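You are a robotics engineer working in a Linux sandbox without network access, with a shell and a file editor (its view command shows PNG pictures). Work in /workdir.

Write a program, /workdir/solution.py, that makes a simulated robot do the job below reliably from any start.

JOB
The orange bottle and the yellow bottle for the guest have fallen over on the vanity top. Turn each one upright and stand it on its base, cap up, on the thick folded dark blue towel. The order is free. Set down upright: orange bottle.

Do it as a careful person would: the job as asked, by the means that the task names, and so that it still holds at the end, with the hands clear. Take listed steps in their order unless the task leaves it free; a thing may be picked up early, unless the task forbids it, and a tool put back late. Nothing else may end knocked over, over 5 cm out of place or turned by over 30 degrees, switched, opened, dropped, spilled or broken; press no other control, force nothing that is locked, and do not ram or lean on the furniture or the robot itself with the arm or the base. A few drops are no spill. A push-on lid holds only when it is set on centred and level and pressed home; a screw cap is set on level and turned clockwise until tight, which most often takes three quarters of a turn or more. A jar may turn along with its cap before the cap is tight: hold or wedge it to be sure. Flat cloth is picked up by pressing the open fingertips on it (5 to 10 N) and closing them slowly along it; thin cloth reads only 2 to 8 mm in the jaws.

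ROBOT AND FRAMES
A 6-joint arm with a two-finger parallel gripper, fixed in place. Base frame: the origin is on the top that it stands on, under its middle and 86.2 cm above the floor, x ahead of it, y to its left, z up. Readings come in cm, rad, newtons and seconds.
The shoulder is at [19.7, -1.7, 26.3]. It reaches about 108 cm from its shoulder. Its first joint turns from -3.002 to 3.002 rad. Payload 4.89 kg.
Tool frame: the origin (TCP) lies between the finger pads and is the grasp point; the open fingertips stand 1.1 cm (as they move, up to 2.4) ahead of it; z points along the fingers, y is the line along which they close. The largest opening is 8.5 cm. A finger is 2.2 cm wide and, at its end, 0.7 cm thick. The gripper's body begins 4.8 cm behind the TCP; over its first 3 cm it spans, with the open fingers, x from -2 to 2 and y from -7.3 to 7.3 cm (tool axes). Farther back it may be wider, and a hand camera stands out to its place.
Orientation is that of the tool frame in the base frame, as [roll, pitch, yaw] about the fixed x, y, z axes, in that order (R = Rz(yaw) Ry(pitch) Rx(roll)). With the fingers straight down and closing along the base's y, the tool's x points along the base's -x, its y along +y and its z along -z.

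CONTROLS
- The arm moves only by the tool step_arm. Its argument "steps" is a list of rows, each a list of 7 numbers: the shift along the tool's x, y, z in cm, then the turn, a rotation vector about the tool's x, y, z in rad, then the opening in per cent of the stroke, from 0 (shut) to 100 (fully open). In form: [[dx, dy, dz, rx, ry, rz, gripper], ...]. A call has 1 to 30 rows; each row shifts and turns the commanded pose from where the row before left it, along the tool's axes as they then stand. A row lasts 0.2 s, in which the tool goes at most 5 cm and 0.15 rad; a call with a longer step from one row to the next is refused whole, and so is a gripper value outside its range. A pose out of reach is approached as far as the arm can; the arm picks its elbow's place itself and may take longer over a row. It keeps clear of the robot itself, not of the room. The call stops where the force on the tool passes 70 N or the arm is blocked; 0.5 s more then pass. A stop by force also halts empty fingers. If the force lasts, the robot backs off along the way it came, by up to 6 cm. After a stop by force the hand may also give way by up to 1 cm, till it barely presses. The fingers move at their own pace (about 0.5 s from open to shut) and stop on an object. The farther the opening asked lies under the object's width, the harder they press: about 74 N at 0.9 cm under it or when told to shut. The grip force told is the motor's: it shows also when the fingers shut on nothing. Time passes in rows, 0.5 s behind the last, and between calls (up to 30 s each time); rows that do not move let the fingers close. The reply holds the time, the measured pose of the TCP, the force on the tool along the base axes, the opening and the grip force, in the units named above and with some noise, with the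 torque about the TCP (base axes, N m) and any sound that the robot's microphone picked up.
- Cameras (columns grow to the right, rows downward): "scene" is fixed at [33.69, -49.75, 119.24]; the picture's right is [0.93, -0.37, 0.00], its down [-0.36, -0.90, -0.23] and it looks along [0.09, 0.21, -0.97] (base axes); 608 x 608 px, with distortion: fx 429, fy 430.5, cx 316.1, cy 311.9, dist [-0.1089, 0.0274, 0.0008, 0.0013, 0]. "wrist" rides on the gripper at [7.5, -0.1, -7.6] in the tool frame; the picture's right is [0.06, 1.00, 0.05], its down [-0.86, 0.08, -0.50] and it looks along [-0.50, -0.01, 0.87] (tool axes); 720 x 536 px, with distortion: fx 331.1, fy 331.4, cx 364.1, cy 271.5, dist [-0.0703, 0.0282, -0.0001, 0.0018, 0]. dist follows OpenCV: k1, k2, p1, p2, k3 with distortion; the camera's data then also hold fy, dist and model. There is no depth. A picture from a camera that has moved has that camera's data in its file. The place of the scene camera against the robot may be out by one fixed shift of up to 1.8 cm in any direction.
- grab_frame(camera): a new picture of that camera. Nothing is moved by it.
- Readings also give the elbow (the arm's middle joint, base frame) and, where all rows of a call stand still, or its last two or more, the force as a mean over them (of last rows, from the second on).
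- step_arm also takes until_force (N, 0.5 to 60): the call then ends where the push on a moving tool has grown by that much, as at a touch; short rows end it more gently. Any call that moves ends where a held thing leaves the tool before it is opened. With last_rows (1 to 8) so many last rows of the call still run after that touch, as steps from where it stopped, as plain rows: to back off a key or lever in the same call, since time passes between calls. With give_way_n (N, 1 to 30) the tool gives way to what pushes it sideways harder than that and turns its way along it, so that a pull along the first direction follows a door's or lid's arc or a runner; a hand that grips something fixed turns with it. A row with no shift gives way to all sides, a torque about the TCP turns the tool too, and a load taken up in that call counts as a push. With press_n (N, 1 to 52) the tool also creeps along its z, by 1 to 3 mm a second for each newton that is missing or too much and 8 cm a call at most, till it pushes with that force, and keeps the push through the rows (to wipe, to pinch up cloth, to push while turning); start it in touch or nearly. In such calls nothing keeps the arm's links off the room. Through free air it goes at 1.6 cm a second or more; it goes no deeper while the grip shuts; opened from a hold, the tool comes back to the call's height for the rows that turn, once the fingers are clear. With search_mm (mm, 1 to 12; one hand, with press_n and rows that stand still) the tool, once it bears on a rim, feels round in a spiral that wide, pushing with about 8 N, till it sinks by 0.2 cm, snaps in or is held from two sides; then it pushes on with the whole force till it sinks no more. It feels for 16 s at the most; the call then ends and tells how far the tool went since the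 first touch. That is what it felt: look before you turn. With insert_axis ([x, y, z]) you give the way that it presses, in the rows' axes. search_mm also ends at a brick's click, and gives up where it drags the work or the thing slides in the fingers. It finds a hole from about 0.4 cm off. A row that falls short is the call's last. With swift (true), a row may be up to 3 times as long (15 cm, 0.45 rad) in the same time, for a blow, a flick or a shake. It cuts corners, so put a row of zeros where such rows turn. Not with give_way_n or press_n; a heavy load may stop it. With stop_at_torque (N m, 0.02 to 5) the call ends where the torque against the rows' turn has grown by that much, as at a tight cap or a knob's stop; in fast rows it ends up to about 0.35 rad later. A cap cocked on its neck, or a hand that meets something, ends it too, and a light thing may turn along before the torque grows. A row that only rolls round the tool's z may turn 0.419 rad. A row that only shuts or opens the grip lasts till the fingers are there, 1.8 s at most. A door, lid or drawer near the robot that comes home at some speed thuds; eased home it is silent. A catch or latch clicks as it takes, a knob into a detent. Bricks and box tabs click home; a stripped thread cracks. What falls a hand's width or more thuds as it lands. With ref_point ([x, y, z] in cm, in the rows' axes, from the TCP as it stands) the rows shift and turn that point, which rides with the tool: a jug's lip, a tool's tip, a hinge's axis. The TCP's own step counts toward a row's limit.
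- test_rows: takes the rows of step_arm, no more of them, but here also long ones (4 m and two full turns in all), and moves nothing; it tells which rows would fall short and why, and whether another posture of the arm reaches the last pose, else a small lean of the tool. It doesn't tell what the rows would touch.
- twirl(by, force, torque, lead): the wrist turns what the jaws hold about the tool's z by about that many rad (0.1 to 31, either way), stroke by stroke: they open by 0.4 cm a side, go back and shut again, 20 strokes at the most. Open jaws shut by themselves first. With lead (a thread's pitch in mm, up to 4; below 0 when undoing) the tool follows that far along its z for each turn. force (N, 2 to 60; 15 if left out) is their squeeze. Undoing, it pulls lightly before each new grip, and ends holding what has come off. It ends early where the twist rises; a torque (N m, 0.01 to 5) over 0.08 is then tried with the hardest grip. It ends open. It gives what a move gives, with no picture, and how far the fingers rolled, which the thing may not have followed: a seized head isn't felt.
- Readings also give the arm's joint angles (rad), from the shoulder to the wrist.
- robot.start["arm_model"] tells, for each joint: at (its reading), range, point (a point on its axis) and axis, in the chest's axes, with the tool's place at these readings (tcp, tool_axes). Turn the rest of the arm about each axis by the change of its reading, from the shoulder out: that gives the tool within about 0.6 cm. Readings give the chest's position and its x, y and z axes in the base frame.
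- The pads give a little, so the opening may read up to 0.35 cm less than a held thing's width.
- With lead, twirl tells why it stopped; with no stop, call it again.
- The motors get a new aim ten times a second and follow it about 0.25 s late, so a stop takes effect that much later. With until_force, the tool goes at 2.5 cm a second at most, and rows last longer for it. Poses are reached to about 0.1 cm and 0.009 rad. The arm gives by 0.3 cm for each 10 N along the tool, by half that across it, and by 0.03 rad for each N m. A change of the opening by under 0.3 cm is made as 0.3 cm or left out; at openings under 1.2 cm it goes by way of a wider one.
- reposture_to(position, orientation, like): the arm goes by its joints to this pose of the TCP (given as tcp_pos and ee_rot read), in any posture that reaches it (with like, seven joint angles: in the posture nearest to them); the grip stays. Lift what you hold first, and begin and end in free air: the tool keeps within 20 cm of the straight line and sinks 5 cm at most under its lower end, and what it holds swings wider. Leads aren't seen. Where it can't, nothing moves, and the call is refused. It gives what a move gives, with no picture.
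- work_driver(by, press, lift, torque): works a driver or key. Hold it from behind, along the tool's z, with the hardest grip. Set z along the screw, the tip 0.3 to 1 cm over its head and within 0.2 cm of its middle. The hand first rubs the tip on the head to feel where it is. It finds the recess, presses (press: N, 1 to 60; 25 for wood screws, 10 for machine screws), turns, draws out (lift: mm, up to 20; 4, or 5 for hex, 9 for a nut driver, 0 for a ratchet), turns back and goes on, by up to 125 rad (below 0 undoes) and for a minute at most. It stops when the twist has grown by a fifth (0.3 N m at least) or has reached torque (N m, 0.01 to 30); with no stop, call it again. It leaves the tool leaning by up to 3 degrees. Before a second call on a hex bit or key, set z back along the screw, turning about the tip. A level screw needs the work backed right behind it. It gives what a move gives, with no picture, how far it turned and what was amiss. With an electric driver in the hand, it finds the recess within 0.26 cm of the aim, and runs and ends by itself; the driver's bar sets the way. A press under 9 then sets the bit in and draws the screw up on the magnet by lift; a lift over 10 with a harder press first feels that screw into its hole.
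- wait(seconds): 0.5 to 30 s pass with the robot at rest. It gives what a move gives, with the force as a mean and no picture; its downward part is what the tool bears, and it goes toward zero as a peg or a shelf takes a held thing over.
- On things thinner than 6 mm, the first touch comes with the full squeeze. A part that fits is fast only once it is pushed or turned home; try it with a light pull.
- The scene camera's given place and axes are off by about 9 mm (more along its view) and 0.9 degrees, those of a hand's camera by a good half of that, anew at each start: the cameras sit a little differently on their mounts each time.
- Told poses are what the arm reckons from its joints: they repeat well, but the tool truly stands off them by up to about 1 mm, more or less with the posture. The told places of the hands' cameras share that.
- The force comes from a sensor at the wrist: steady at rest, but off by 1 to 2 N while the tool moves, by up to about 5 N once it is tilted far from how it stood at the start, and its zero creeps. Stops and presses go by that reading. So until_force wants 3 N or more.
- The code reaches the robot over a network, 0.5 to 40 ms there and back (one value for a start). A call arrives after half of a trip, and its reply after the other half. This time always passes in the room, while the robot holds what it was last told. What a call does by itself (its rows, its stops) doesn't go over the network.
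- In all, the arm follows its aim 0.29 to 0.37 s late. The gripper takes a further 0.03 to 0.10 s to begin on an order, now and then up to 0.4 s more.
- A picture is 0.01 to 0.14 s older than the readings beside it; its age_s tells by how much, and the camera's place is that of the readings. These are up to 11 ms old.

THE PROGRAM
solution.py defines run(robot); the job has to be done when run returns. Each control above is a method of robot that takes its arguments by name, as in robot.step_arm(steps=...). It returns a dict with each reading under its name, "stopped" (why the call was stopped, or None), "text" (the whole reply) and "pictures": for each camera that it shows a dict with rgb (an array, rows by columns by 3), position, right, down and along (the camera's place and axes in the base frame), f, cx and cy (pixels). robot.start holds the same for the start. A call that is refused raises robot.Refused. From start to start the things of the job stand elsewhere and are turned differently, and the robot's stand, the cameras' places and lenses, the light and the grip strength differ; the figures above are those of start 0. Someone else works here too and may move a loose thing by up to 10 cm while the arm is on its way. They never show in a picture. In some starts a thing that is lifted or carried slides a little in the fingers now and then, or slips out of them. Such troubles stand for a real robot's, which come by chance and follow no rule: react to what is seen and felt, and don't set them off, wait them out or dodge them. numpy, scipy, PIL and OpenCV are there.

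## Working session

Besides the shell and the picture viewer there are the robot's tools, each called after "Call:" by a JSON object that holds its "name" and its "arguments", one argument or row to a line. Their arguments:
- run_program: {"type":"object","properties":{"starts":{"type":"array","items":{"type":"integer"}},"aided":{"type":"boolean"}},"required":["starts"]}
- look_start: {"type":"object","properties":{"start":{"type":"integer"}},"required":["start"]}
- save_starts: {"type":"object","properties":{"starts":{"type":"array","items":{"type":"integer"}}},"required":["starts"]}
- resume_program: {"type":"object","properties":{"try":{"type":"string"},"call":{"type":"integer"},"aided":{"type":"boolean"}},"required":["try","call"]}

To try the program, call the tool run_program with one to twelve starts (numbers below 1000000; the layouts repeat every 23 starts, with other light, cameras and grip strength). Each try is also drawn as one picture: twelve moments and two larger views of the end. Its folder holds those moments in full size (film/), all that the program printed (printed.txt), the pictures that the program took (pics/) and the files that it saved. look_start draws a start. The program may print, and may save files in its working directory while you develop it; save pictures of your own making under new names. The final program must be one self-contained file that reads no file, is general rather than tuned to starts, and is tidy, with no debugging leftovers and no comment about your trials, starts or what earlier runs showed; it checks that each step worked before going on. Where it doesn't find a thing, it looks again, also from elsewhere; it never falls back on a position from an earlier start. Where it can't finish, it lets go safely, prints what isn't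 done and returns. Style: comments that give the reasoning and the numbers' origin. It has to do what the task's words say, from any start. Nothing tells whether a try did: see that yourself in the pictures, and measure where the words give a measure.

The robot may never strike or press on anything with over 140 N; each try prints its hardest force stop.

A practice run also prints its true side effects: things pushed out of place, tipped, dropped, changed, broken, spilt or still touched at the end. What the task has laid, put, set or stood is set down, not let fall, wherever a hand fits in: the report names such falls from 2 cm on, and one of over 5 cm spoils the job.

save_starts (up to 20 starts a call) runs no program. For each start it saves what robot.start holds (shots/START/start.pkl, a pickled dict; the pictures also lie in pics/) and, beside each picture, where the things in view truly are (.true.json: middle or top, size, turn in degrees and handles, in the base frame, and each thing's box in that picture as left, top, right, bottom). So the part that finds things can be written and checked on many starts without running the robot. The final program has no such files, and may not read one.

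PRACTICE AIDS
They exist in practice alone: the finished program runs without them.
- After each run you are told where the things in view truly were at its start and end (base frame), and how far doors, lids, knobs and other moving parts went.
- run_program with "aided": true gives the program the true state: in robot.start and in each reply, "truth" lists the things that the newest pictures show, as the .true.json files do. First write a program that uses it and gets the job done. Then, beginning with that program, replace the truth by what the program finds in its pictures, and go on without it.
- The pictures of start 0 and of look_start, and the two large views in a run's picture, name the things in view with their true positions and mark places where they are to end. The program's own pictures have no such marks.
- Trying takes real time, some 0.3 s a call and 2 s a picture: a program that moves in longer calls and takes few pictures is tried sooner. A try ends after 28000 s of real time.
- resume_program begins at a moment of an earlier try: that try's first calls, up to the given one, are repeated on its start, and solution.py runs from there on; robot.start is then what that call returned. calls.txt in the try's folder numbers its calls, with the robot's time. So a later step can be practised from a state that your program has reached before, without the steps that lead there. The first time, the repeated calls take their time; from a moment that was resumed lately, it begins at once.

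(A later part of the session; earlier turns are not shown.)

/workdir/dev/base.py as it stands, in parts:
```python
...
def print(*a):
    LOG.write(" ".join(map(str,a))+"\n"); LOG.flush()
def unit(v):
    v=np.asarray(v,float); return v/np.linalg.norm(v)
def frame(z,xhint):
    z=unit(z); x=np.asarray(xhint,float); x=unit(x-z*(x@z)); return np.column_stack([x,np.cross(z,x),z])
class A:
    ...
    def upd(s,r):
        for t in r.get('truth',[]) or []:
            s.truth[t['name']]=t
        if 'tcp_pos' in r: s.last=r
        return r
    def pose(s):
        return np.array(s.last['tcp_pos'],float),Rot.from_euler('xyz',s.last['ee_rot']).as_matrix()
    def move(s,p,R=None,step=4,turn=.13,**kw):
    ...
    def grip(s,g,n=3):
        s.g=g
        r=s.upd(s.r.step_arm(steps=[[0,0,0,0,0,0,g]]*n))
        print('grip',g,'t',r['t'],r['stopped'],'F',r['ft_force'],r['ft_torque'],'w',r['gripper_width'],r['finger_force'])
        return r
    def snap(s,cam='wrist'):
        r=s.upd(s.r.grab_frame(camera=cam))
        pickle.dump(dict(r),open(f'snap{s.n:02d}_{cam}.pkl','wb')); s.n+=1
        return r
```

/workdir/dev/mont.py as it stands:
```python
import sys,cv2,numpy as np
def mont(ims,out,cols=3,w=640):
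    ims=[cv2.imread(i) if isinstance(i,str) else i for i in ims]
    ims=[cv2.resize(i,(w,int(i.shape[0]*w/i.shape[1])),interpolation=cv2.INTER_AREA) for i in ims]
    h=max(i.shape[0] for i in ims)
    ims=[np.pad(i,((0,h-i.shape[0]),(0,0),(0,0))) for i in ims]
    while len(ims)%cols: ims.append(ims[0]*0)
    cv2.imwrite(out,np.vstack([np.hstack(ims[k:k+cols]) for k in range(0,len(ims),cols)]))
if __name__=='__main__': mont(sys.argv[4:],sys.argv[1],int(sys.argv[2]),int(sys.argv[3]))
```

Call:
{"name": "run_program", "arguments": {
  "starts": [14,5],
  "aided": true
}}

```text
start 14: the program ran to its end; ended at 119 s after 86 calls; force stops 0; side effects: none; picture: runs/006_start14/film.png
truly, at the start (base frame, cm): shower gel bottle middle [59.3, 16.6, 1.2], turned 92.0 degrees; folded hand towel middle [40.1, 6.5, 1.6]; junior shampoo bottle middle [102.0, 37.9, 17.7], turned -175.0 degrees
truly, at the end (base frame, cm): shower gel bottle middle [59.3, 16.6, 1.2], turned 92.0 degrees; folded hand towel middle [40.1, 6.5, 1.3]; junior shampoo bottle middle [102.0, 37.9, 17.7], turned -175.0 degrees; shower gel bottle flip lid middle [49.6, 16.2, 1.2], turned to 0.0 degrees (shut 0.0, open 150.0); top left vanity drawer middle [46.3, 26.5, -13.4], slid to 0.0 (shut 0.0, open 64.7); face cloth middle [41.5, 40.2, -0.6], its own corners [[54.4, 56.4, -0.8], [25.5, 53.8, -0.5], [28.6, 24.0, -0.7], [58.0, 27.7, -0.5]], 100% lying open; scrubbing brush middle [83.6, 25.2, 3.4], turned -75.0 degrees; measuring jug middle [12.9, 34.2, 6.7], turned 31.0 degrees
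truly, parts that move: shower gel bottle flip lid turns from 0 (shut) to 150 (open) degrees: 0 at the start, 0 to 0 on the way, 0 at the end; top left vanity drawer slides from 0 (shut) to 647 (open) mm: 0 at the start, 0 to 0 on the way, 0 at the end; second left vanity drawer slides from 0 (shut) to 647 (open) mm: 0 at the start, 0 to 0 on the way, 0 at the end

start 5: the program crashed; ended at 63 s after 47 calls; force stops 0; side effects: none; picture: runs/006_start5/film.png
truly, at the start (base frame, cm): shower gel bottle middle [57.2, 17.1, 2.6], turned 96.0 degrees; folded hand towel middle [37.0, 4.3, 1.8]; junior shampoo bottle middle [88.8, 31.7, 16.1], turned -175.0 degrees; left mirror door middle [21.6, 49.4, 60.3], turned to 0.0 degrees (shut 0.0, open 105.0); spray bottle middle [5.7, 48.4, 12.1], turned 75.0 degrees; measuring jug middle [11.5, 27.6, 6.3], turned 17.0 degrees; bath salts lid middle [34.1, 56.9, 7.0], turned -135.0 degrees; lid middle [-8.5, 49.1, 18.4], turned 5.0 degrees; lid middle [17.2, 57.2, 4.0], turned 13.0 degrees; face cloth middle [35.2, 34.3, -0.2], its own corners [[46.8, 48.7, 0.6], [21.7, 46.8, -0.1], [23.2, 20.2, -0.2], [49.5, 23.0, -0.1]], 100% lying open; bath salts jar middle [34.1, 56.9, 3.5], turned -135.0 degrees; body butter jar middle [17.2, 57.2, 1.8], turned 13.0 degrees; right mirror door middle [57.0, 52.4, 60.3], turned to 0.0 degrees (shut 0.0, open 105.0); rubber duck middle [-1.6, 34.6, 3.0], turned -35.0 degrees; mouthwash bottle middle [-8.5, 49.1, 9.5], turned 5.0 degrees
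truly, at the end (base frame, cm): shower gel bottle middle [57.2, 17.1, 2.6], turned 96.0 degrees; folded hand towel middle [37.0, 4.3, 1.7]; junior shampoo bottle middle [88.8, 31.7, 16.1], turned -175.0 degrees; shower gel bottle flip lid middle [48.7, 16.0, 2.6], turned to 0.0 degrees (shut 0.0, open 150.0); top left vanity drawer middle [39.1, 22.1, -11.6], slid to 0.0 (shut 0.0, open 57.6); face cloth middle [35.2, 34.3, -0.2], its own corners [[46.8, 48.7, 0.6], [21.7, 46.8, -0.1], [23.2, 20.2, -0.2], [49.5, 23.0, -0.1]], 100% lying open; measuring jug middle [11.5, 27.6, 6.3], turned 17.0 degrees; sponge middle [-2.3, 20.5, 1.0]; scrubbing brush middle [70.4, 20.3, 3.4], turned -83.0 degrees
truly, parts that move: left mirror door turns from 0 (shut) to 105 (open) degrees: 0 at the start, 0 to 0 on the way, 0 at the end; right mirror door turns from 0 (shut) to 105 (open) degrees: 0 at the start, 0 to 0 on the way, 0 at the end; shower gel bottle flip lid turns from 0 (shut) to 150 (open) degrees: 0 at the start, 0 to 0 on the way, 0 at the end; cream cleanser flip lid turns from 0 (shut) to 150 (open) degrees: -0 at the start, -0 to -0 on the way, -0 at the end; top left vanity drawer slides from 0 (shut) to 576 (open) mm: 0 at the start, 0 to 0 on the way, 0 at the end
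Traceback (most recent call last):
  File "solution.py", line 64, in run
    r=a.upd(robot.step_arm(steps=rows[:5]))
            ~~~~~~~~~~~~~~^^^^^^^^^^^^^^^^
Refused: row 2 steps farther than a row can; nothing moved
```

```bash
cd /workdir; paste <(grep RES runs/006_start14/log.txt | cut -c1-44) <(grep RES runs/00*_start5/log.txt | cut -c1-90)
```

```text
RES -10.0   0.0 -1.96  F -0.57  0.58  0.87 [	RES -10.0   0.0 -1.95  F -0.18  0.15  0.55 [37.0, 4.3, 1.8] [47.6, -4.2, 1.7]
RES  -9.1  -0.0 -1.99  F -0.77  0.54  0.45 [	RES  -9.0  -0.0 -1.97  F  0.16  0.04  0.84 [37.1, 4.3, 1.8] [47.6, -4.2, 1.7]
RES  -8.0   0.0 -2.02  F -0.20  0.56  0.42 [	RES  -8.0  -0.0 -2.01  F  0.13 -0.13  1.07 [37.1, 4.3, 1.8] [47.6, -4.2, 1.7]
RES  -7.0   0.0 -2.01  F -0.59 -0.27  0.18 [	RES  -7.0  -0.0 -1.99  F  0.11  0.10  1.17 [37.1, 4.3, 1.8] [47.6, -4.2, 1.7]
RES  -6.0  -0.0 -2.01  F  0.08 -0.13  1.64 [	RES  -6.0   0.1 -2.08  F  0.27 -0.22  1.40 [37.1, 4.3, 1.7] [47.6, -4.1, 1.8]
RES  -5.0   0.0 -1.97  F  0.22  0.19  0.94 [	RES  -5.0  -0.1 -1.97  F  0.04 -0.23  0.91 [37.1, 4.3, 1.7] [47.6, -4.1, 1.8]
RES  -4.0  -0.0 -2.03  F -0.20  0.71  1.38 [	RES  -4.0   0.0 -1.97  F -0.00 -0.18  1.11 [37.1, 4.3, 1.7] [47.6, -4.1, 1.8]
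RES  -3.0  -0.0 -1.99  F  0.23  1.29  0.78 [	RES  -3.0  -0.0 -2.03  F  0.19 -0.13  1.12 [37.0, 4.3, 1.7] [47.6, -4.1, 1.8]
RES  -2.0  -0.0 -2.06  F -1.08  1.14  0.41 [	RES  -2.0   0.0 -1.97  F -0.05  0.01  1.19 [37.1, 4.3, 1.7] [47.5, -4.1, 1.8]
RES  -0.9  -0.0 -1.99  F  0.14  1.00  0.65 [	RES  -1.0  -0.0 -2.02  F  0.26 -0.40  1.15 [37.0, 4.3, 1.7] [47.5, -4.1, 0.1]
RES  -0.0   0.0 -2.03  F -0.26  0.62  0.06 [	RES   0.0   0.0 -2.01  F  0.01 -0.14  1.20 [37.1, 4.3, 1.7] [47.5, -4.1, 0.1]
RES   1.0  -0.0 -1.95  F -0.45  1.03  0.41 [	RES   1.0  -0.0 -1.95  F  0.17 -0.13  0.95 [37.0, 4.3, 1.7] [47.5, -4.1, 1.8]
RES   2.0   0.0 -1.99  F -0.67 -0.24  0.70 [	RES   2.0  -0.0 -2.04  F -0.16 -0.08  1.17 [37.0, 4.3, 1.7] [47.5, -4.1, 0.1]
RES   3.0   0.0 -2.00  F -1.03  1.13  0.16 [	RES   3.0   0.0 -1.98  F -0.35  0.19  1.07 [37.0, 4.3, 1.7] [47.5, -4.1, 0.1]
RES   4.0  -0.0 -2.03  F -0.50  1.05  0.68 [	RES   3.9   0.0 -0.25  F -0.26 -0.14 -0.20 [37.0, 4.3, 1.7] [47.5, -4.1, 1.8]
RES   5.0  -0.0 -2.01  F  0.39  0.13  0.60 [	RES   4.2   0.0  0.96  F -0.33 -0.13 -0.64 [37.0, 4.3, 1.7] [47.5, -4.1, 1.8]
RES   6.0   0.0 -1.97  F -0.03  0.80  0.56 [	RES   4.2   0.0  0.96  F -0.34 -0.13 -0.62 [37.0, 4.3, 1.7] [47.5, -4.1, 1.8]
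RES   7.0  -0.0 -2.00  F -0.37  0.87  0.70 [	RES   4.2   0.0  1.06  F -0.52 -0.08 -0.73 [37.0, 4.3, 1.7] [47.5, -4.1, 1.8]
RES   7.9   0.0 -2.02  F -0.04 -0.12  0.69 [	RES   4.2   0.0  0.96  F -0.25 -0.25 -0.55 [37.0, 4.3, 1.7] [47.5, -4.1, 1.8]
RES   9.0   0.0 -2.01  F  0.11  0.97  0.87 [	RES   4.2  -0.0  1.06  F -0.09 -0.00 -0.45 [37.0, 4.3, 1.7] [47.5, -4.1, 1.8]
RES  10.0  -0.0 -1.97  F -0.06  0.04  0.81 [	
RES   0.0  -7.0 -1.78  F -0.73 -0.22  0.20 [	
RES   0.0  -6.0 -1.97  F -0.70 -0.06  1.03 [	
RES  -0.0  -5.0 -2.02  F -0.95  0.16  0.75 [	
RES  -0.0  -4.0 -2.05  F -0.47 -0.27  0.24 [	
RES   0.0  -2.9 -1.99  F  0.14 -0.70  0.68 [	
RES   0.0  -2.1 -2.01  F -0.44 -0.33 -0.49 [	
RES   0.0  -1.0 -2.00  F  0.29 -0.68  0.27 [	
RES  -0.1  -0.0 -1.96  F -0.27 -0.03  0.03 [	
RES   0.0   1.0 -1.99  F -0.40 -0.46 -0.06 [	
RES   0.0   2.0 -1.99  F -0.43  0.03  0.44 [	
RES   0.0   2.9 -2.02  F -0.57 -0.30  0.40 [	
RES  -0.0   4.0 -1.98  F -0.17 -0.38  0.94 [	
RES   0.0   5.0 -2.02  F -0.55 -0.15  0.91 [	
RES   0.0   6.0 -1.99  F -0.30 -0.73 -0.12 [	
RES  -0.1   6.9 -1.99  F -0.40 -0.32  0.62 [	
```

```bash
cd /workdir; python3 - <<'EOF'
import cv2,glob,numpy as np,sys
sys.path.insert(0,'dev')
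from mont import mont
fs=sorted(glob.glob('runs/006_start14/pics/*wrist.png'))[1:]+sorted(glob.glob('runs/006_start5/pics/*wrist.png'))[1:]
mont([np.clip(cv2.imread(f)*1.8,0,255).astype(np.uint8) for f in fs],'tmp/a.png',3,560)
EOF
```

```text
(no output)
```

View /workdir/tmp/a.png

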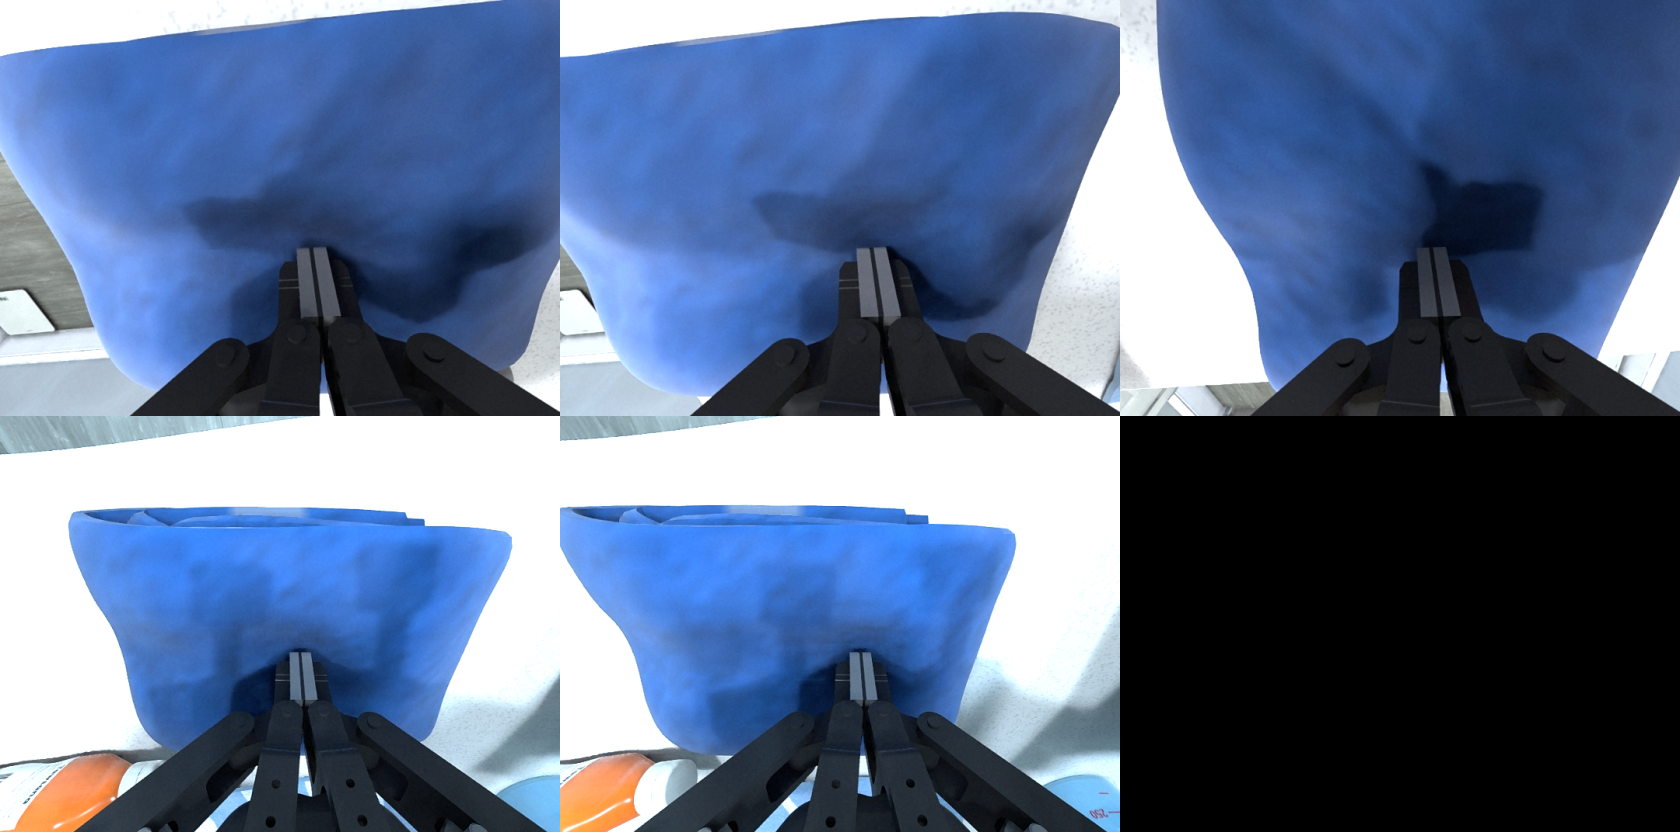

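```bash
cd /workdir; cat > dev/e3.py <<'EOF'
def bottle(a,name='junior shampoo bottle'):
    b=a.truth[name]; l=a.truth[name+' flip lid']
    c=np.array(b['centre']); ax=unit(np.array(l['centre'])-c)
    return c-ax*b['size'][2]/2,ax,b
def run(robot):
    a=A(robot); a.g=38
    a.snap('scene');a.snap()
    t=a.truth['folded hand towel']; T=np.array(t['centre']); C=np.array(t['corners']); top=t['top_z']
    e=[C[1]-C[0],C[3]-C[0]]; U=unit(max(e,key=np.linalg.norm)*[1,1,0]); U*=np.sign(U[1]); V=np.cross(U,[0,0,1])
    for (u,v,yaw) in PTS:
        p,R=a.pose(); f,ax,b=bottle(a)
        n=V*np.cos(np.radians(yaw))+U*np.sin(np.radians(yaw))
        B=frame(ax,R[:,1]); Bn=frame([0,0,1],-n)
        D=Bn@B.T; Rn=D@R; off=D@(p-f)
        g=T+U*u+V*v; g[2]=top
        if a.move(g+off+[0,0,.8],Rn)['stopped']: return
        f0=a.last['ft_force'][2]
        if np.linalg.norm(a.pose()[0]-g-off-[0,0,.8])>.6: print('RES short');continue
        if a.move(g+off+[0,0,-2.6],Rn,step=1)['stopped']: return
        f1=a.last['ft_force'][2]
        a.grip(100,5)
        f,ax,b=bottle(a)
        print('RES %5.1f %5.1f %3d'%(u,v,yaw),'foot %5.1f %5.1f %4.1f'%((f-T)@U,(f-T)@V,f[2]-top),'lean u %5.1f v %5.1f'%(np.degrees(ax@U),np.degrees(ax@V)),b['tilt'],'F %.1f'%(f1-f0))
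        if b['tilt']>20: return
        # regrip with the nominal hold
        w=np.cross(-n,[0,0,1]); w*=np.sign(w@Rn[:,2]); axp=unit(ax-n*(ax@n)); wp=unit(w-axp*(w@axp))
        th=np.radians(70); Rg=frame(wp*np.sin(th)-axp*np.cos(th),-axp); pg=f+axp*13.8-wp*.5
        if np.linalg.norm(pg-a.pose()[0])>.4 and a.move(pg,Rg)['stopped']: return
        a.grip(0,2)
        if a.last['gripper_width']<3: return
        if a.move(a.pose()[0]+[0,0,3.8],step=2)['stopped']: return
PTS=[(6,v,0) for v in (0,1,2,3,4,5,-1,-2,-3,-4,-5)]+[(0,v,0) for v in (1,2,3,4,5,-1,-2,-3,-4,-5)]+[(-6,v,0) for v in (0,1,2,3,4,5,-1,-2,-3,-4,-5)]
EOF
cat dev/base.py dev/e3.py > solution.py; python3 -c "
import pickle,numpy as np
from scipy.spatial.transform import Rotation as Rot
for s in range(26):
    d=pickle.load(open(f'shots/{s}/start.pkl','rb')); c=d['pictures']['wrist']; R=Rot.from_euler('xyz',d['ee_rot']).as_matrix()
    print(s,np.round(R.T@(c['position']-d['tcp_pos']),1),np.round(R.T@c['along'],2),np.round(R.T@c['right'],2),c['f'],c['dist'][:2],d['pictures']['scene']['f'],d['joint angles'][0],d['gripper_width'])
"
```

```text
0 [ 7.5 -0.1 -7.6] [-0.5  -0.01  0.86] [0.06 1.   0.05] 331.1 [-0.0703  0.0282] 429.0 -1.695 8.53
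1 [ 7.9 -0.1 -7.9] [-0.48  0.05  0.88] [0.11 0.99 0.  ] 368.5 [-0.0679  0.0099] 449.6 -0.264 8.53
2 [ 8.   0.  -7.8] [-0.48  0.01  0.88] [0.07 1.   0.02] 319.2 [-0.0718  0.0369] 515.5 0.812 8.52
3 [ 8.5  0.4 -8. ] [-0.37  0.03  0.93] [-0.08  0.99 -0.06] 330.1 [-0.0959  0.027 ] 423.3 0.52 8.53
4 [ 7.7 -0.4 -7.9] [-0.51 -0.03  0.86] [0.04 1.   0.06] 382.8 [-0.0457  0.0202] 462.1 0.531 8.52
5 [ 7.9 -0.5 -7.7] [-0.49  0.04  0.87] [ 0.04  1.   -0.03] 318.5 [-0.0571  0.0279] 454.2 0.834 8.53
6 [ 7.6  0.5 -7.8] [-0.41  0.06  0.91] [-0.03  1.   -0.09] 384.4 [-0.0764  0.0283] 415.8 0.108 8.53
7 [ 7.7  0.6 -7.6] [-0.35  0.06  0.93] [ 0.06  1.   -0.04] 375.1 [-0.0772  0.014 ] 401.9 -0.489 8.51
8 [ 8.3  0.5 -7.9] [-0.43 -0.07  0.9 ] [-0.1   0.99  0.03] 396.4 [-0.1091  0.02  ] 562.1 -0.51 8.53
9 [ 7.9  0.2 -7.8] [-0.48 -0.07  0.87] [0.05 0.99 0.11] 385.2 [-0.0419 -0.0033] 536.4 0.403 8.53
10 [ 8.2 -0.3 -8.1] [-0.44  0.03  0.9 ] [0.08 1.   0.01] 353.7 [-0.0777  0.0387] 418.2 -0.201 8.52
11 [ 8.2  0.4 -7.8] [-0.39 -0.03  0.92] [-0.02  1.    0.02] 328.0 [-0.0497  0.0351] 409.0 -0.175 8.51
12 [ 8.6  0.2 -7.9] [-0.47  0.06  0.88] [ 0.1   1.   -0.01] 318.5 [-0.0555  0.0186] 397.1 -0.555 8.52
13 [ 8.   0.5 -8. ] [-0.37  0.01  0.93] [ 0.01  1.   -0.01] 344.6 [-0.0444  0.0134] 466.4 -0.92 8.51
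14 [ 7.6 -0.4 -7.6] [-0.46 -0.07  0.88] [-0.08  1.    0.04] 356.3 [-0.0307  0.0091] 433.8 -0.78 8.52
15 [ 8.3  0.  -8. ] [-0.35  0.04  0.93] [ 0.05  1.   -0.02] 301.5 [-0.0492  0.0168] 550.2 -0.853 8.5
16 [ 8.2 -0.1 -7.7] [-0.5  -0.03  0.87] [-0.    1.    0.03] 350.9 [-0.0847  0.0187] 418.4 -0.679 8.53
17 [ 8.  -0.4 -7.7] [-0.42 -0.05  0.91] [0.01 1.   0.06] 368.4 [-0.1088  0.0133] 456.4 -0.867 8.51
18 [ 8.2  0.2 -7.6] [-0.48 -0.01  0.88] [0.01 1.   0.02] 341.7 [-0.0858  0.0379] 456.5 0.269 8.52
19 [ 7.8 -0.4 -8.1] [-0.42 -0.05  0.91] [-0.05  1.    0.03] 322.3 [-0.0913  0.032 ] 439.5 -1.285 8.51
20 [ 7.9  0.5 -7.6] [-0.45  0.04  0.89] [-0.03  1.   -0.06] 314.7 [-0.0325  0.0096] 519.9 -0.318 8.51
21 [ 7.8 -0.3 -8.1] [-0.43  0.03  0.9 ] [0.09 1.   0.01] 356.6 [-0.0983  0.0292] 454.7 -0.229 8.53
22 [ 8.1  0.5 -7.5] [-0.4   0.04  0.92] [-0.03  1.   -0.06] 342.3 [-0.0519  0.0047] 456.1 -0.942 8.52
23 [ 8.  -0.4 -7.8] [-0.39  0.07  0.92] [-0.07  0.99 -0.1 ] 380.6 [-0.0548  0.0084] 513.3 -0.405 8.52
24 [ 8.4 -0.  -8.1] [-0.36 -0.01  0.93] [0.   1.   0.01] 349.4 [-0.0435  0.0188] 398.1 -0.728 8.51
25 [ 8.7 -0.4 -8.1] [-0.37 -0.01  0.93] [-0.02  1.    0.01] 382.1 [-0.0632  0.0152] 405.4 -0.002 8.53
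```

Call:
{"name": "resume_program", "arguments": {
  "try": "runs/004_start14",
  "call": 36,
  "aided": true
}}

```text
start 14: the program ran to its end; ended at 83 s after 44 calls; force stops 0; side effects: spare shampoo is still touched; picture: runs/007_start14/film.png
truly, at the start (base frame, cm): shower gel bottle middle [59.3, 16.6, 1.2], turned 92.0 degrees; folded hand towel middle [40.1, 6.5, 1.6]; junior shampoo bottle middle [102.0, 37.9, 17.7], turned -175.0 degrees
truly, at the end (base frame, cm): shower gel bottle middle [59.3, 16.6, 1.2], turned 92.0 degrees; folded hand towel middle [40.1, 6.5, 1.4]; junior shampoo bottle middle [38.1, 0.6, 15.2], turned -101.0 degrees; junior shampoo bottle flip lid middle [39.1, 1.3, 25.8], turned to -0.0 degrees (shut 0.0, open 150.0); shower gel bottle flip lid middle [49.6, 16.2, 1.2], turned to -0.0 degrees (shut 0.0, open 150.0); top left vanity drawer middle [46.3, 26.5, -13.4], slid to 0.0 (shut 0.0, open 64.7)
truly, parts that move: junior shampoo bottle flip lid turns from 0 (shut) to 150 (open) degrees: -0 at the start, -0 to -0 on the way, -0 at the end; shower gel bottle flip lid turns from 0 (shut) to 150 (open) degrees: 0 at the start, 0 to 0 on the way, -0 at the end; top left vanity drawer slides from 0 (shut) to 647 (open) mm: 0 at the start, 0 to 0 on the way, 0 at the end
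```

```bash
cd /workdir; grep RES $(ls -d runs/* | tail -1)/log.txt
```

```text
RES   6.0   0.0   0 foot   6.1   0.1 -2.4 lean u   5.9 v  -8.6 10 F 5.1
RES   6.0   1.0   0 foot   6.0   1.2 -2.5 lean u   1.6 v  -9.7 10 F 5.4
RES short
RES short
RES short
RES short
RES short
RES short
RES short
RES short
RES short
RES short
RES short
RES short
RES short
RES short
RES short
RES short
RES short
RES short
RES short
RES short
RES short
RES short
RES short
RES short
RES short
RES short
RES short
RES short
RES short
RES short
```

```bash
cd /workdir; head -17 runs/007_start14/log.txt | cut -c1-210
```

```text
move [40.2 11.7 19.6] err [ 0.02 -0.01  0.04] 0.004 t 40.6 None F [-0.4, 0.9, -1.1] [-0.3, -0.04, -0.03] w 4.49 23.7 q [-0.677, 0.07, 0.0, 2.405, 1.539, 0.787, -2.655] []
move [40.2 11.7 16.2] err [-0.03 -0.02  0.11] 0.002 t 42.0 None F [-0.4, 1.6, 4.0] [-0.42, -0.05, -0.02] w 4.49 23.6 q [-0.677, 0.168, 0.0, 2.436, 1.667, 0.787, -2.658] []
grip 100 t 44.3 None F [-1.4, 1.6, 2.1] [-0.38, -0.12, -0.14] w 8.52 0.1
RES   6.0   0.0   0 foot   6.1   0.1 -2.4 lean u   5.9 v  -8.6 10 F 5.1
move [40.2 13.5 15.9] err [ 0.01  0.06 -0.16] 0.007 t 45.2 None F [-1.0, 1.1, 1.9] [-0.29, -0.09, -0.07] w 8.52 0.2 q [-0.625, 0.168, 0.0, 2.459, 1.742, 0.756, -2.604] []
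grip 0 t 46.6 None F [-0.8, 1.3, 1.8] [-0.29, -0.09, -0.08] w 4.49 24.4
move [40.2 13.5 19.6] err [ 0.01 -0.07  0.  ] 0.002 t 47.6 None F [-1.0, 1.0, -1.5] [-0.29, -0.08, -0.13] w 4.49 23.8 q [-0.627, 0.051, 0.0, 2.426, 1.592, 0.759, -2.602] []
move [41.2  9.8 18.7] err [-0.04  0.04  0.06] 0.006 t 48.7 None F [-1.4, 2.2, -0.8] [-0.41, -0.07, -0.19] w 4.49 23.5 q [-0.744, 0.297, 0.0, 2.314, 1.33, 0.757, -2.939] []
move [41.2  9.8 15.3] err [-0.03  0.03 -0.03] 0.011 t 50.1 None F [-0.9, 1.1, 4.6] [-0.47, -0.11, -0.12] w 4.49 24.2 q [-0.742, 0.41, 0.0, 2.316, 1.426, 0.761, -2.953] []
grip 100 t 52.4 None F [-1.1, 1.5, 3.2] [-0.47, -0.07, -0.1] w 8.52 0.1
RES   6.0   1.0   0 foot   6.0   1.2 -2.5 lean u   1.6 v  -9.7 10 F 5.4
move [41.3 12.4 16. ] err [0.02 0.04 0.  ] 0.008 t 53.5 None F [-0.7, 1.2, 1.7] [-0.3, -0.08, -0.06] w 8.47 0.2 q [-0.649, 0.229, 0.0, 2.409, 1.66, 0.738, -2.681] []
grip 0 t 55.5 None F [-1.1, 0.6, 2.2] [-0.27, -0.11, -0.13] w 3.96 23.4
move [41.3 12.4 19.8] err [-0.01  0.02 -0.04] 0.004 t 56.6 None F [-1.2, 1.3, -1.6] [-0.35, -0.09, -0.16] w 3.96 23.2 q [-0.649, 0.117, 0.0, 2.381, 1.524, 0.738, -2.676] []
move [41.9  7.9 18.1] err [-0.02  0.73  0.24] 0.064 t 57.8 None F [-1.8, 2.7, -0.5] [-0.5, -0.06, -0.22] w 3.96 23.5 q [-0.757, 0.393, 0.0, 2.255, 1.251, 0.763, -3.06] []
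RES short
move [42.9  7.9 18.1] err [-0.45  0.49  0.17] 0.059 t 58.6 None F [-2.0, 2.5, 0.4] [-0.61, -0.07, -0.26] w 3.96 23.9 q [-0.754, 0.412, 0.0, 2.238, 1.234, 0.75, -3.063] []
```

```bash
cd /workdir; cat > dev/e3.py <<'EOF'
def bottle(a,name='junior shampoo bottle'):
    b=a.truth[name]; l=a.truth[name+' flip lid']
    c=np.array(b['centre']); ax=unit(np.array(l['centre'])-c)
    return c-ax*b['size'][2]/2,ax,b
def run(robot):
    a=A(robot); a.g=38
    a.snap('scene');a.snap()
    t=a.truth['folded hand towel']; T=np.array(t['centre']); C=np.array(t['corners']); top=t['top_z']
    e=[C[1]-C[0],C[3]-C[0]]; U=unit(max(e,key=np.linalg.norm)*[1,1,0]); U*=np.sign(U[1]); V=np.cross(U,[0,0,1])
    def st():
        f,ax,b=bottle(a); return '(%.0f %.0f z%.1f)'%(np.degrees(ax@U),np.degrees(ax@V),f[2]-top)
    for (u,v,yaw,depth) in PTS:
        p,R=a.pose(); f,ax,b=bottle(a)
        n=V*np.cos(np.radians(yaw))+U*np.sin(np.radians(yaw))
        B=frame(ax,R[:,1]); Bn=frame([0,0,1],-n)
        D=Bn@B.T; Rn=D@R; off=D@(p-f)
        g=T+U*u+V*v; g[2]=top
        if a.move(g+off+[0,0,.8],Rn)['stopped']: return
        f0=a.last['ft_force'][2]
        if np.linalg.norm(a.pose()[0]-g-off-[0,0,.8])>.6: print('RES short');return
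        out=''
        for d in depth:
            if a.move(g+off+[0,0,-d],Rn,step=1)['stopped']: return
            out+=' F%.1f z%.1f'%(a.last['ft_force'][2]-f0,bottle(a)[0][2]-top)
        out+=st()
        a.grip(60,3); out+=st()
        a.grip(100,1); out+=st()
        for k in range(3):
            a.upd(robot.wait(seconds=1)); out+=st()
        f,ax,b=bottle(a)
        print('RES %4.1f %4.1f %3d'%(u,v,yaw),out,a.truth['folded hand towel']['centre'][2])
        if b['tilt']>25: return
        w=np.cross(-n,[0,0,1]); w*=np.sign(w@Rn[:,2]); axp=unit(ax-n*(ax@n)); wp=unit(w-axp*(w@axp))
        th=np.radians(65); Rg=frame(wp*np.sin(th)-axp*np.cos(th),-axp); pg=f+axp*14.2-wp*.8
        if np.linalg.norm(pg-a.pose()[0])>.4 and a.move(pg,Rg)['stopped']: return
        a.grip(0,2)
        if a.last['gripper_width']<3: return
        if a.move(a.pose()[0]+[0,0,3.8],step=2)['stopped']: return
D=(1,2,2.6,3.2,4,3)
PTS=[(6,0,0,D),(6,0,0,D),(-6,0,0,D),(-6,3,0,D),(6,3,0,D),(6,-3,0,D),(-6,-3,0,D),(0,0,0,D),(0,3,0,D),(0,-3,0,D)]
EOF
cat dev/base.py dev/e3.py > solution.py
```

```text
(no output)
```

Call:
{"name": "resume_program", "arguments": {
  "try": "runs/004_start14",
  "call": 36,
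  "aided": true
}}

```text
start 14: the program ran to its end; ended at 216 s after 152 calls; force stops 0; side effects: spare shampoo is still touched; picture: runs/008_start14/film.png
truly, at the start (base frame, cm): shower gel bottle middle [59.3, 16.6, 1.2], turned 92.0 degrees; folded hand towel middle [40.1, 6.5, 1.6]; junior shampoo bottle middle [102.0, 37.9, 17.7], turned -175.0 degrees
truly, at the end (base frame, cm): shower gel bottle middle [59.3, 16.6, 1.2], turned 92.0 degrees; folded hand towel middle [40.1, 6.5, 1.0]; junior shampoo bottle middle [37.0, 6.2, 15.9], turned -91.0 degrees; junior shampoo bottle flip lid middle [37.0, 6.1, 26.6], turned to -0.0 degrees (shut 0.0, open 150.0); shower gel bottle flip lid middle [49.6, 16.2, 1.2], turned to 0.0 degrees (shut 0.0, open 150.0); measuring jug middle [12.9, 34.2, 6.7], turned 31.0 degrees; top left vanity drawer middle [46.3, 26.5, -13.4], slid to 0.0 (shut 0.0, open 64.7); face cloth middle [41.5, 40.2, -0.6], its own corners [[54.4, 56.4, -0.8], [25.5, 53.8, -0.5], [28.6, 24.0, -0.7], [58.0, 27.7, -0.5]], 100% lying open
truly, parts that move: junior shampoo bottle flip lid turns from 0 (shut) to 150 (open) degrees: -0 at the start, -0 to -0 on the way, -0 at the end; shower gel bottle flip lid turns from 0 (shut) to 150 (open) degrees: 0 at the start, 0 to 0 on the way, 0 at the end; top left vanity drawer slides from 0 (shut) to 647 (open) mm: 0 at the start, 0 to 0 on the way, 0 at the end
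```

```bash
cd /workdir; grep RES $(ls -d runs/* | tail -1)/log.txt
```

```text
RES  6.0  0.0   0  F1.5 z-1.0 F3.6 z-2.1 F4.1 z-2.6 F9.8 z-3.1 F24.9 z-3.7 F11.6 z-3.3(0 -1 z-3.3)(3 1 z-2.6)(3 8 z-2.6)(4 8 z-2.6)(4 8 z-2.6)(4 8 z-2.6) 1.4
RES  6.0  0.0   0  F1.1 z-1.0 F1.7 z-1.9 F3.3 z-2.5 F8.9 z-3.1 F21.8 z-3.7 F9.7 z-3.3(0 0 z-3.3)(3 2 z-2.7)(3 2 z-2.7)(3 2 z-2.7)(3 2 z-2.7)(3 2 z-2.7) 1.4
RES -6.0  0.0   0  F0.9 z-1.0 F2.3 z-2.0 F4.0 z-2.5 F8.6 z-3.1 F21.5 z-3.6 F10.8 z-3.3(0 0 z-3.3)(-4 -1 z-2.6)(-4 -1 z-2.6)(-4 -1 z-2.6)(-4 -1 z-2.6)(-4 -1 z-2.6) 1.2
RES -6.0  3.0   0  F-0.2 z-0.9 F1.3 z-1.9 F2.6 z-2.5 F8.6 z-3.1 F21.8 z-3.6 F10.4 z-3.2(1 0 z-3.2)(-2 -3 z-2.6)(-2 -3 z-2.6)(-2 -3 z-2.6)(-2 -3 z-2.6)(-2 -3 z-2.6) 1.1
RES  6.0  3.0   0  F0.2 z-1.0 F0.9 z-2.1 F3.8 z-2.6 F11.6 z-3.2 F28.3 z-3.7 F13.3 z-3.3(1 1 z-3.3)(2 -3 z-2.6)(2 -3 z-2.6)(2 -3 z-2.6)(2 -3 z-2.6)(2 -3 z-2.6) 1.1
RES  6.0 -3.0   0  F0.2 z-1.0 F2.1 z-2.0 F4.2 z-2.6 F10.0 z-3.1 F26.9 z-3.7 F12.8 z-3.3(1 0 z-3.3)(-1 4 z-2.6)(-1 4 z-2.6)(-1 4 z-2.6)(-1 4 z-2.6)(-1 4 z-2.6) 1.0
RES -6.0 -3.0   0  F1.2 z-1.0 F2.1 z-2.0 F4.7 z-2.6 F9.5 z-3.1 F26.1 z-3.7 F14.5 z-3.3(1 0 z-3.3)(-7 3 z-2.6)(-7 3 z-2.6)(-7 3 z-2.6)(-7 3 z-2.6)(-7 3 z-2.6) 0.9
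RES  0.0  0.0   0  F-0.6 z-1.0 F0.7 z-2.0 F3.1 z-2.5 F9.1 z-3.1 F24.0 z-3.6 F10.8 z-3.2(1 -1 z-3.2)(1 1 z-2.6)(1 1 z-2.6)(1 1 z-2.6)(1 1 z-2.6)(1 1 z-2.6) 0.9
RES  0.0  3.0   0  F-0.2 z-1.0 F1.2 z-2.0 F3.8 z-2.5 F10.1 z-3.1 F26.7 z-3.7 F13.6 z-3.3(0 0 z-3.3)(4 -3 z-2.6)(4 -3 z-2.6)(4 -3 z-2.6)(4 -3 z-2.6)(4 -3 z-2.6) 0.9
RES  0.0 -3.0   0  F0.4 z-1.0 F1.4 z-2.0 F4.0 z-2.6 F12.2 z-3.2 F26.1 z-3.6 F14.0 z-3.3(0 0 z-3.3)(-1 2 z-2.5)(-1 2 z-2.5)(-1 2 z-2.5)(-1 2 z-2.5)(-1 2 z-2.5) 0.9
```

```bash
cd /workdir; mkdir -p src; cat > src/a_geo.py <<'EOF'
"""Stand the orange and the yellow bottle upright on the folded dark blue towel.

The hand camera surveys the vanity top. The survey pictures calibrate that
camera, give a height map of whatever stands about, and show the towel and the
bottles, whose outlines are fitted with a shape model. Each bottle, lying or
standing, is then gripped, turned upright, pressed into the soft towel to make
itself a seat, and let go. Every step is checked by grip, force or picture, and
a bottle that has moved, slipped or leans is looked for and taken again.

Lengths are in cm, angles in rad, forces in N; places are in the base frame.
"""
import itertools

import cv2
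import numpy as np
from scipy import ndimage
from scipy.interpolate import PchipInterpolator
from scipy.optimize import least_squares
from scipy.spatial import cKDTree
from scipy.spatial.transform import Rotation

UP = np.array([0.0, 0.0, 1.0])
DEG = np.pi / 180


# ---------------------------------------------------------------- geometry

def unit(v):
    v = np.asarray(v, float)
    return v / np.maximum(np.linalg.norm(v, axis=-1, keepdims=True), 1e-12)


def level(v):
    """The horizontal part of a vector."""
    return np.asarray(v, float) * [1, 1, 0]


def heading(angle):
    return np.array([np.cos(angle), np.sin(angle), 0.0])


def turn(rotvec):
    return cv2.Rodrigues(np.asarray(rotvec, float))[0]


def turn_vector(matrix):
    return Rotation.from_matrix(matrix).as_rotvec()


def turn_between(a, b):
    """The smallest rotation vector that takes direction a to direction b."""
    axis = np.cross(a, b)
    return unit(axis) * np.arctan2(np.linalg.norm(axis), a @ b)


def axes_from(z, x_hint):
    z = unit(z)
    x = unit(x_hint - z * (z @ x_hint))
    return np.column_stack([x, np.cross(z, x), z])


class Pose:
    """A place p and axes R (as columns)."""

    def __init__(self, p, R):
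        self.p, self.R = np.asarray(p, float), np.asarray(R, float)

    def __matmul__(self, other):
        return Pose(self.p + self.R @ other.p, self.R @ other.R)

    def inverse(self):
        return Pose(-self.R.T @ self.p, self.R.T)

    def apply(self, points):
        return points @ self.R.T + self.p

    def shifted(self, by):
        return Pose(self.p + by, self.R)

    def backed(self, by):
        return self.shifted(-by * self.R[:, 2])


# -------------------------------------------------------------- kinematics

# Link sizes as robot.start["arm_model"] gives them.
HUB = np.array([6.0, 0.0, 26.3])  # where the first two joint axes cross
UPPER_ARM, FOREARM, WRIST_SIDE, WRIST_LINK, TOOL_LENGTH = 42.5, 39.2, 13.4, 10.0, 24.2
# The six moving joints' ranges from the same model, less a margin. The fifth
# is kept positive, so that the wrist never passes through its singular pose.
JOINT_LOW = np.array([-2.9, -1.6, 0.2, -1.1, 0.25, -3.0])
JOINT_HIGH = np.array([2.9, 1.9, 2.8, 4.7, 2.89, 3.0])


def joints_for(poses):
    """Joint angles (elbow up) for each tool pose; NaN where it is out of reach."""
    p = np.array([pose.p for pose in poses])
    R = np.array([pose.R for pose in poses])
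    x, y, z = R[:, :, 0], R[:, :, 1], R[:, :, 2]
    wrist = p - TOOL_LENGTH * z - HUB
    with np.errstate(invalid="ignore"):
        q1 = np.arctan2(wrist[:, 1], wrist[:, 0]) - np.arcsin(WRIST_SIDE / np.hypot(wrist[:, 0], wrist[:, 1]))
        out = np.column_stack([np.cos(q1), np.sin(q1), 0 * q1])
        side = np.cross(UP, out)
        link = unit(np.cross(z, side))
        reach = ((wrist - WRIST_LINK * link) * out).sum(1)
        rise = wrist[:, 2] - WRIST_LINK * link[:, 2]
        q3 = np.arccos((reach ** 2 + rise ** 2 - UPPER_ARM ** 2 - FOREARM ** 2) / (2 * UPPER_ARM * FOREARM))
        q2 = np.arctan2(reach, rise) - np.arctan2(FOREARM * np.sin(q3), UPPER_ARM + FOREARM * np.cos(q3))
        q4 = q2 + q3 + np.arctan2(link[:, 2], (link * out).sum(1))
        q4 = (q4 + 1.33) % (2 * np.pi) - 1.33  # wrapped in the gap of that joint's range
        q5 = np.arccos(-(z * side).sum(1))
        q6 = np.arctan2((link * y).sum(1), -(link * x).sum(1))
        q = np.column_stack([q1, q2, q3, q4, q5, q6])
        q[~((q > JOINT_LOW) & (q < JOINT_HIGH)).all(1)] = np.nan
    return q


def skeleton(q):
    """For rows of joint angles: the arm's side axis, elbow, forearm end, wrist and tool axes."""
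    q1, q2, q3, q4, q5, q6 = (q[:, k, None] for k in range(6))
    out = np.cos(q1) * [1, 0, 0] + np.sin(q1) * [0, 1, 0]
    side = np.cross(UP, out)
    elbow = HUB + UPPER_ARM * (np.sin(q2) * out + np.cos(q2) * UP)
    cuff = elbow + FOREARM * (np.sin(q2 + q3) * out + np.cos(q2 + q3) * UP)
    link = np.cos(q4 - q2 - q3) * out + np.sin(q4 - q2 - q3) * UP
    wrist = cuff + WRIST_SIDE * side + WRIST_LINK * link
    z = np.sin(q5) * np.cross(side, link) - np.cos(q5) * side
    x = -np.cos(q6) * link - np.sin(q6) * np.cross(z, link)
    return side, elbow, cuff, wrist, np.stack([x, np.cross(z, x), z], axis=2)


def poses_at(q):
    _, _, _, wrist, R = skeleton(q)
    return [Pose(w + TOOL_LENGTH * r[:, 2], r) for w, r in zip(wrist, R)]

EOF
cat > dev/t1.py <<'EOF'
exec(open('src/a_geo.py').read())
import pickle,sys
sys.path.insert(0,'dev')
from mont import mont
def proj(c,P):
    R=np.array([c['right'],c['down'],c['along']]); X=(np.atleast_2d(P)-c['position'])@R.T
    K=np.array([[c['f'],0,c['cx']],[0,c['fy'],c['cy']],[0,0,1]])
    return cv2.projectPoints(X,np.zeros(3),np.zeros(3),K,c['dist'])[0][:,0],X[:,2]
def ray(c,uv):
    K=np.array([[c['f'],0,c['cx']],[0,c['fy'],c['cy']],[0,0,1]])
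    n=cv2.undistortPoints(np.array([[uv]],float),K,c['dist'])[0,0]
    return unit(n[0]*c['right']+n[1]*c['down']+c['along'])
D={s:pickle.load(open(f'shots/{s}/start.pkl','rb')) for s in range(26)}
def tri(obs):
    A=np.zeros((3,3));b=np.zeros(3)
    for s,uv in obs:
        c=D[s]['pictures']['scene'];d=ray(c,uv);M=np.eye(3)-np.outer(d,d);A+=M;b+=M@c['position']
    return np.linalg.solve(A,b).round(1)
if __name__=='__main__':
    for s in (0,5,15):
        d=D[s];P=Pose(d['tcp_pos'],Rotation.from_euler('xyz',d['ee_rot']).as_matrix())
        print(joints_for([P]).round(3),d['joint angles'],poses_at(joints_for([P]))[0].p)
    P=poses_at(np.array([[-0.487, 0.37, 1.897, 1.182, 1.14, -2.929]]))[0];print(P.p,P.R[:,2],P.R[:,0],joints_for([P]))
    print('pole foot',tri([(2,(95,70)),(3,(255,54)),(4,(112,102)),(7,(184,167)),(9,(52,116)),(12,(268,105)),(17,(393,52)),(19,(290,156)),(22,(240,89)),(23,(135,171))]))
    print('corner',tri([(2,(87,160)),(3,(213,113)),(4,(102,189)),(7,(228,222)),(9,(68,204)),(12,(293,167)),(17,(336,109)),(22,(214,157)),(23,(217,231)),(20,(172,200))]))
    print('corner2',tri([(2,(236,130)),(4,(249,168)),(9,(214,152)),(5,(167,281)),(18,(194,250))]))
    print('corner3',tri([(23,(114,183)),(7,(165,179)),(20,(59,161)),(0,(117,384))]))
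    ims=[]
    for s in (8,17,4,22,13,9):
        d=D[s];c=d['pictures']['scene'];R=Rotation.from_euler('xyz',d['ee_rot']).as_matrix()
        uv,z=proj(c,np.array(d['tcp_pos'])+[0,0,12]);u,v=uv[0].astype(int)
        im=np.pad(c['rgb'][:,:,::-1],((100,100),(100,100),(0,0)))[v:v+200,u:u+200]
        im=cv2.resize((255*(im/255.)**.55).astype(np.uint8),None,fx=3,fy=3,interpolation=cv2.INTER_CUBIC)
        for P in (d['pictures']['wrist']['position'],d['tcp_pos']):
            w=(proj(c,P)[0][0]-[u-100,v-100])*3; cv2.circle(im,tuple(w.astype(int)),4,(0,0,255),-1)
        ims.append(im)
    mont(ims,'tmp/a.png',3,500)
EOF
python3 dev/t1.py
```

```text
[[-1.694  0.277  1.471  1.748  1.571 -1.693]] [-1.695, 0.278, 0.0, 1.47, 1.747, 1.571, -1.695] [ 11.92 -61.41  36.1 ]
[[ 0.834 -0.206  1.939  1.734  1.572  0.832]] [0.834, -0.206, 0.0, 1.939, 1.735, 1.569, 0.833] [22.95 38.66 37.38]
[[-0.855 -0.048  1.856  1.809  1.571 -0.855]] [-0.853, -0.044, 0.0, 1.852, 1.81, 1.571, -0.853] [ 46.34 -25.98  35.33]
[ 34.64626593 -11.44178766  21.67463617] [-0.90551704  0.00697766 -0.42425252] [ 0.38247897 -0.41947629 -0.82325542] [[-0.487  0.37   1.897  1.182  1.14  -2.929]]
pole foot [ -8.1 -17.2  10.3]
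corner [ 15.7 -21.1  11.1]
corner2 [14.8 13.9  8.2]
corner3 [-12.3 -21.4   6.9]
```

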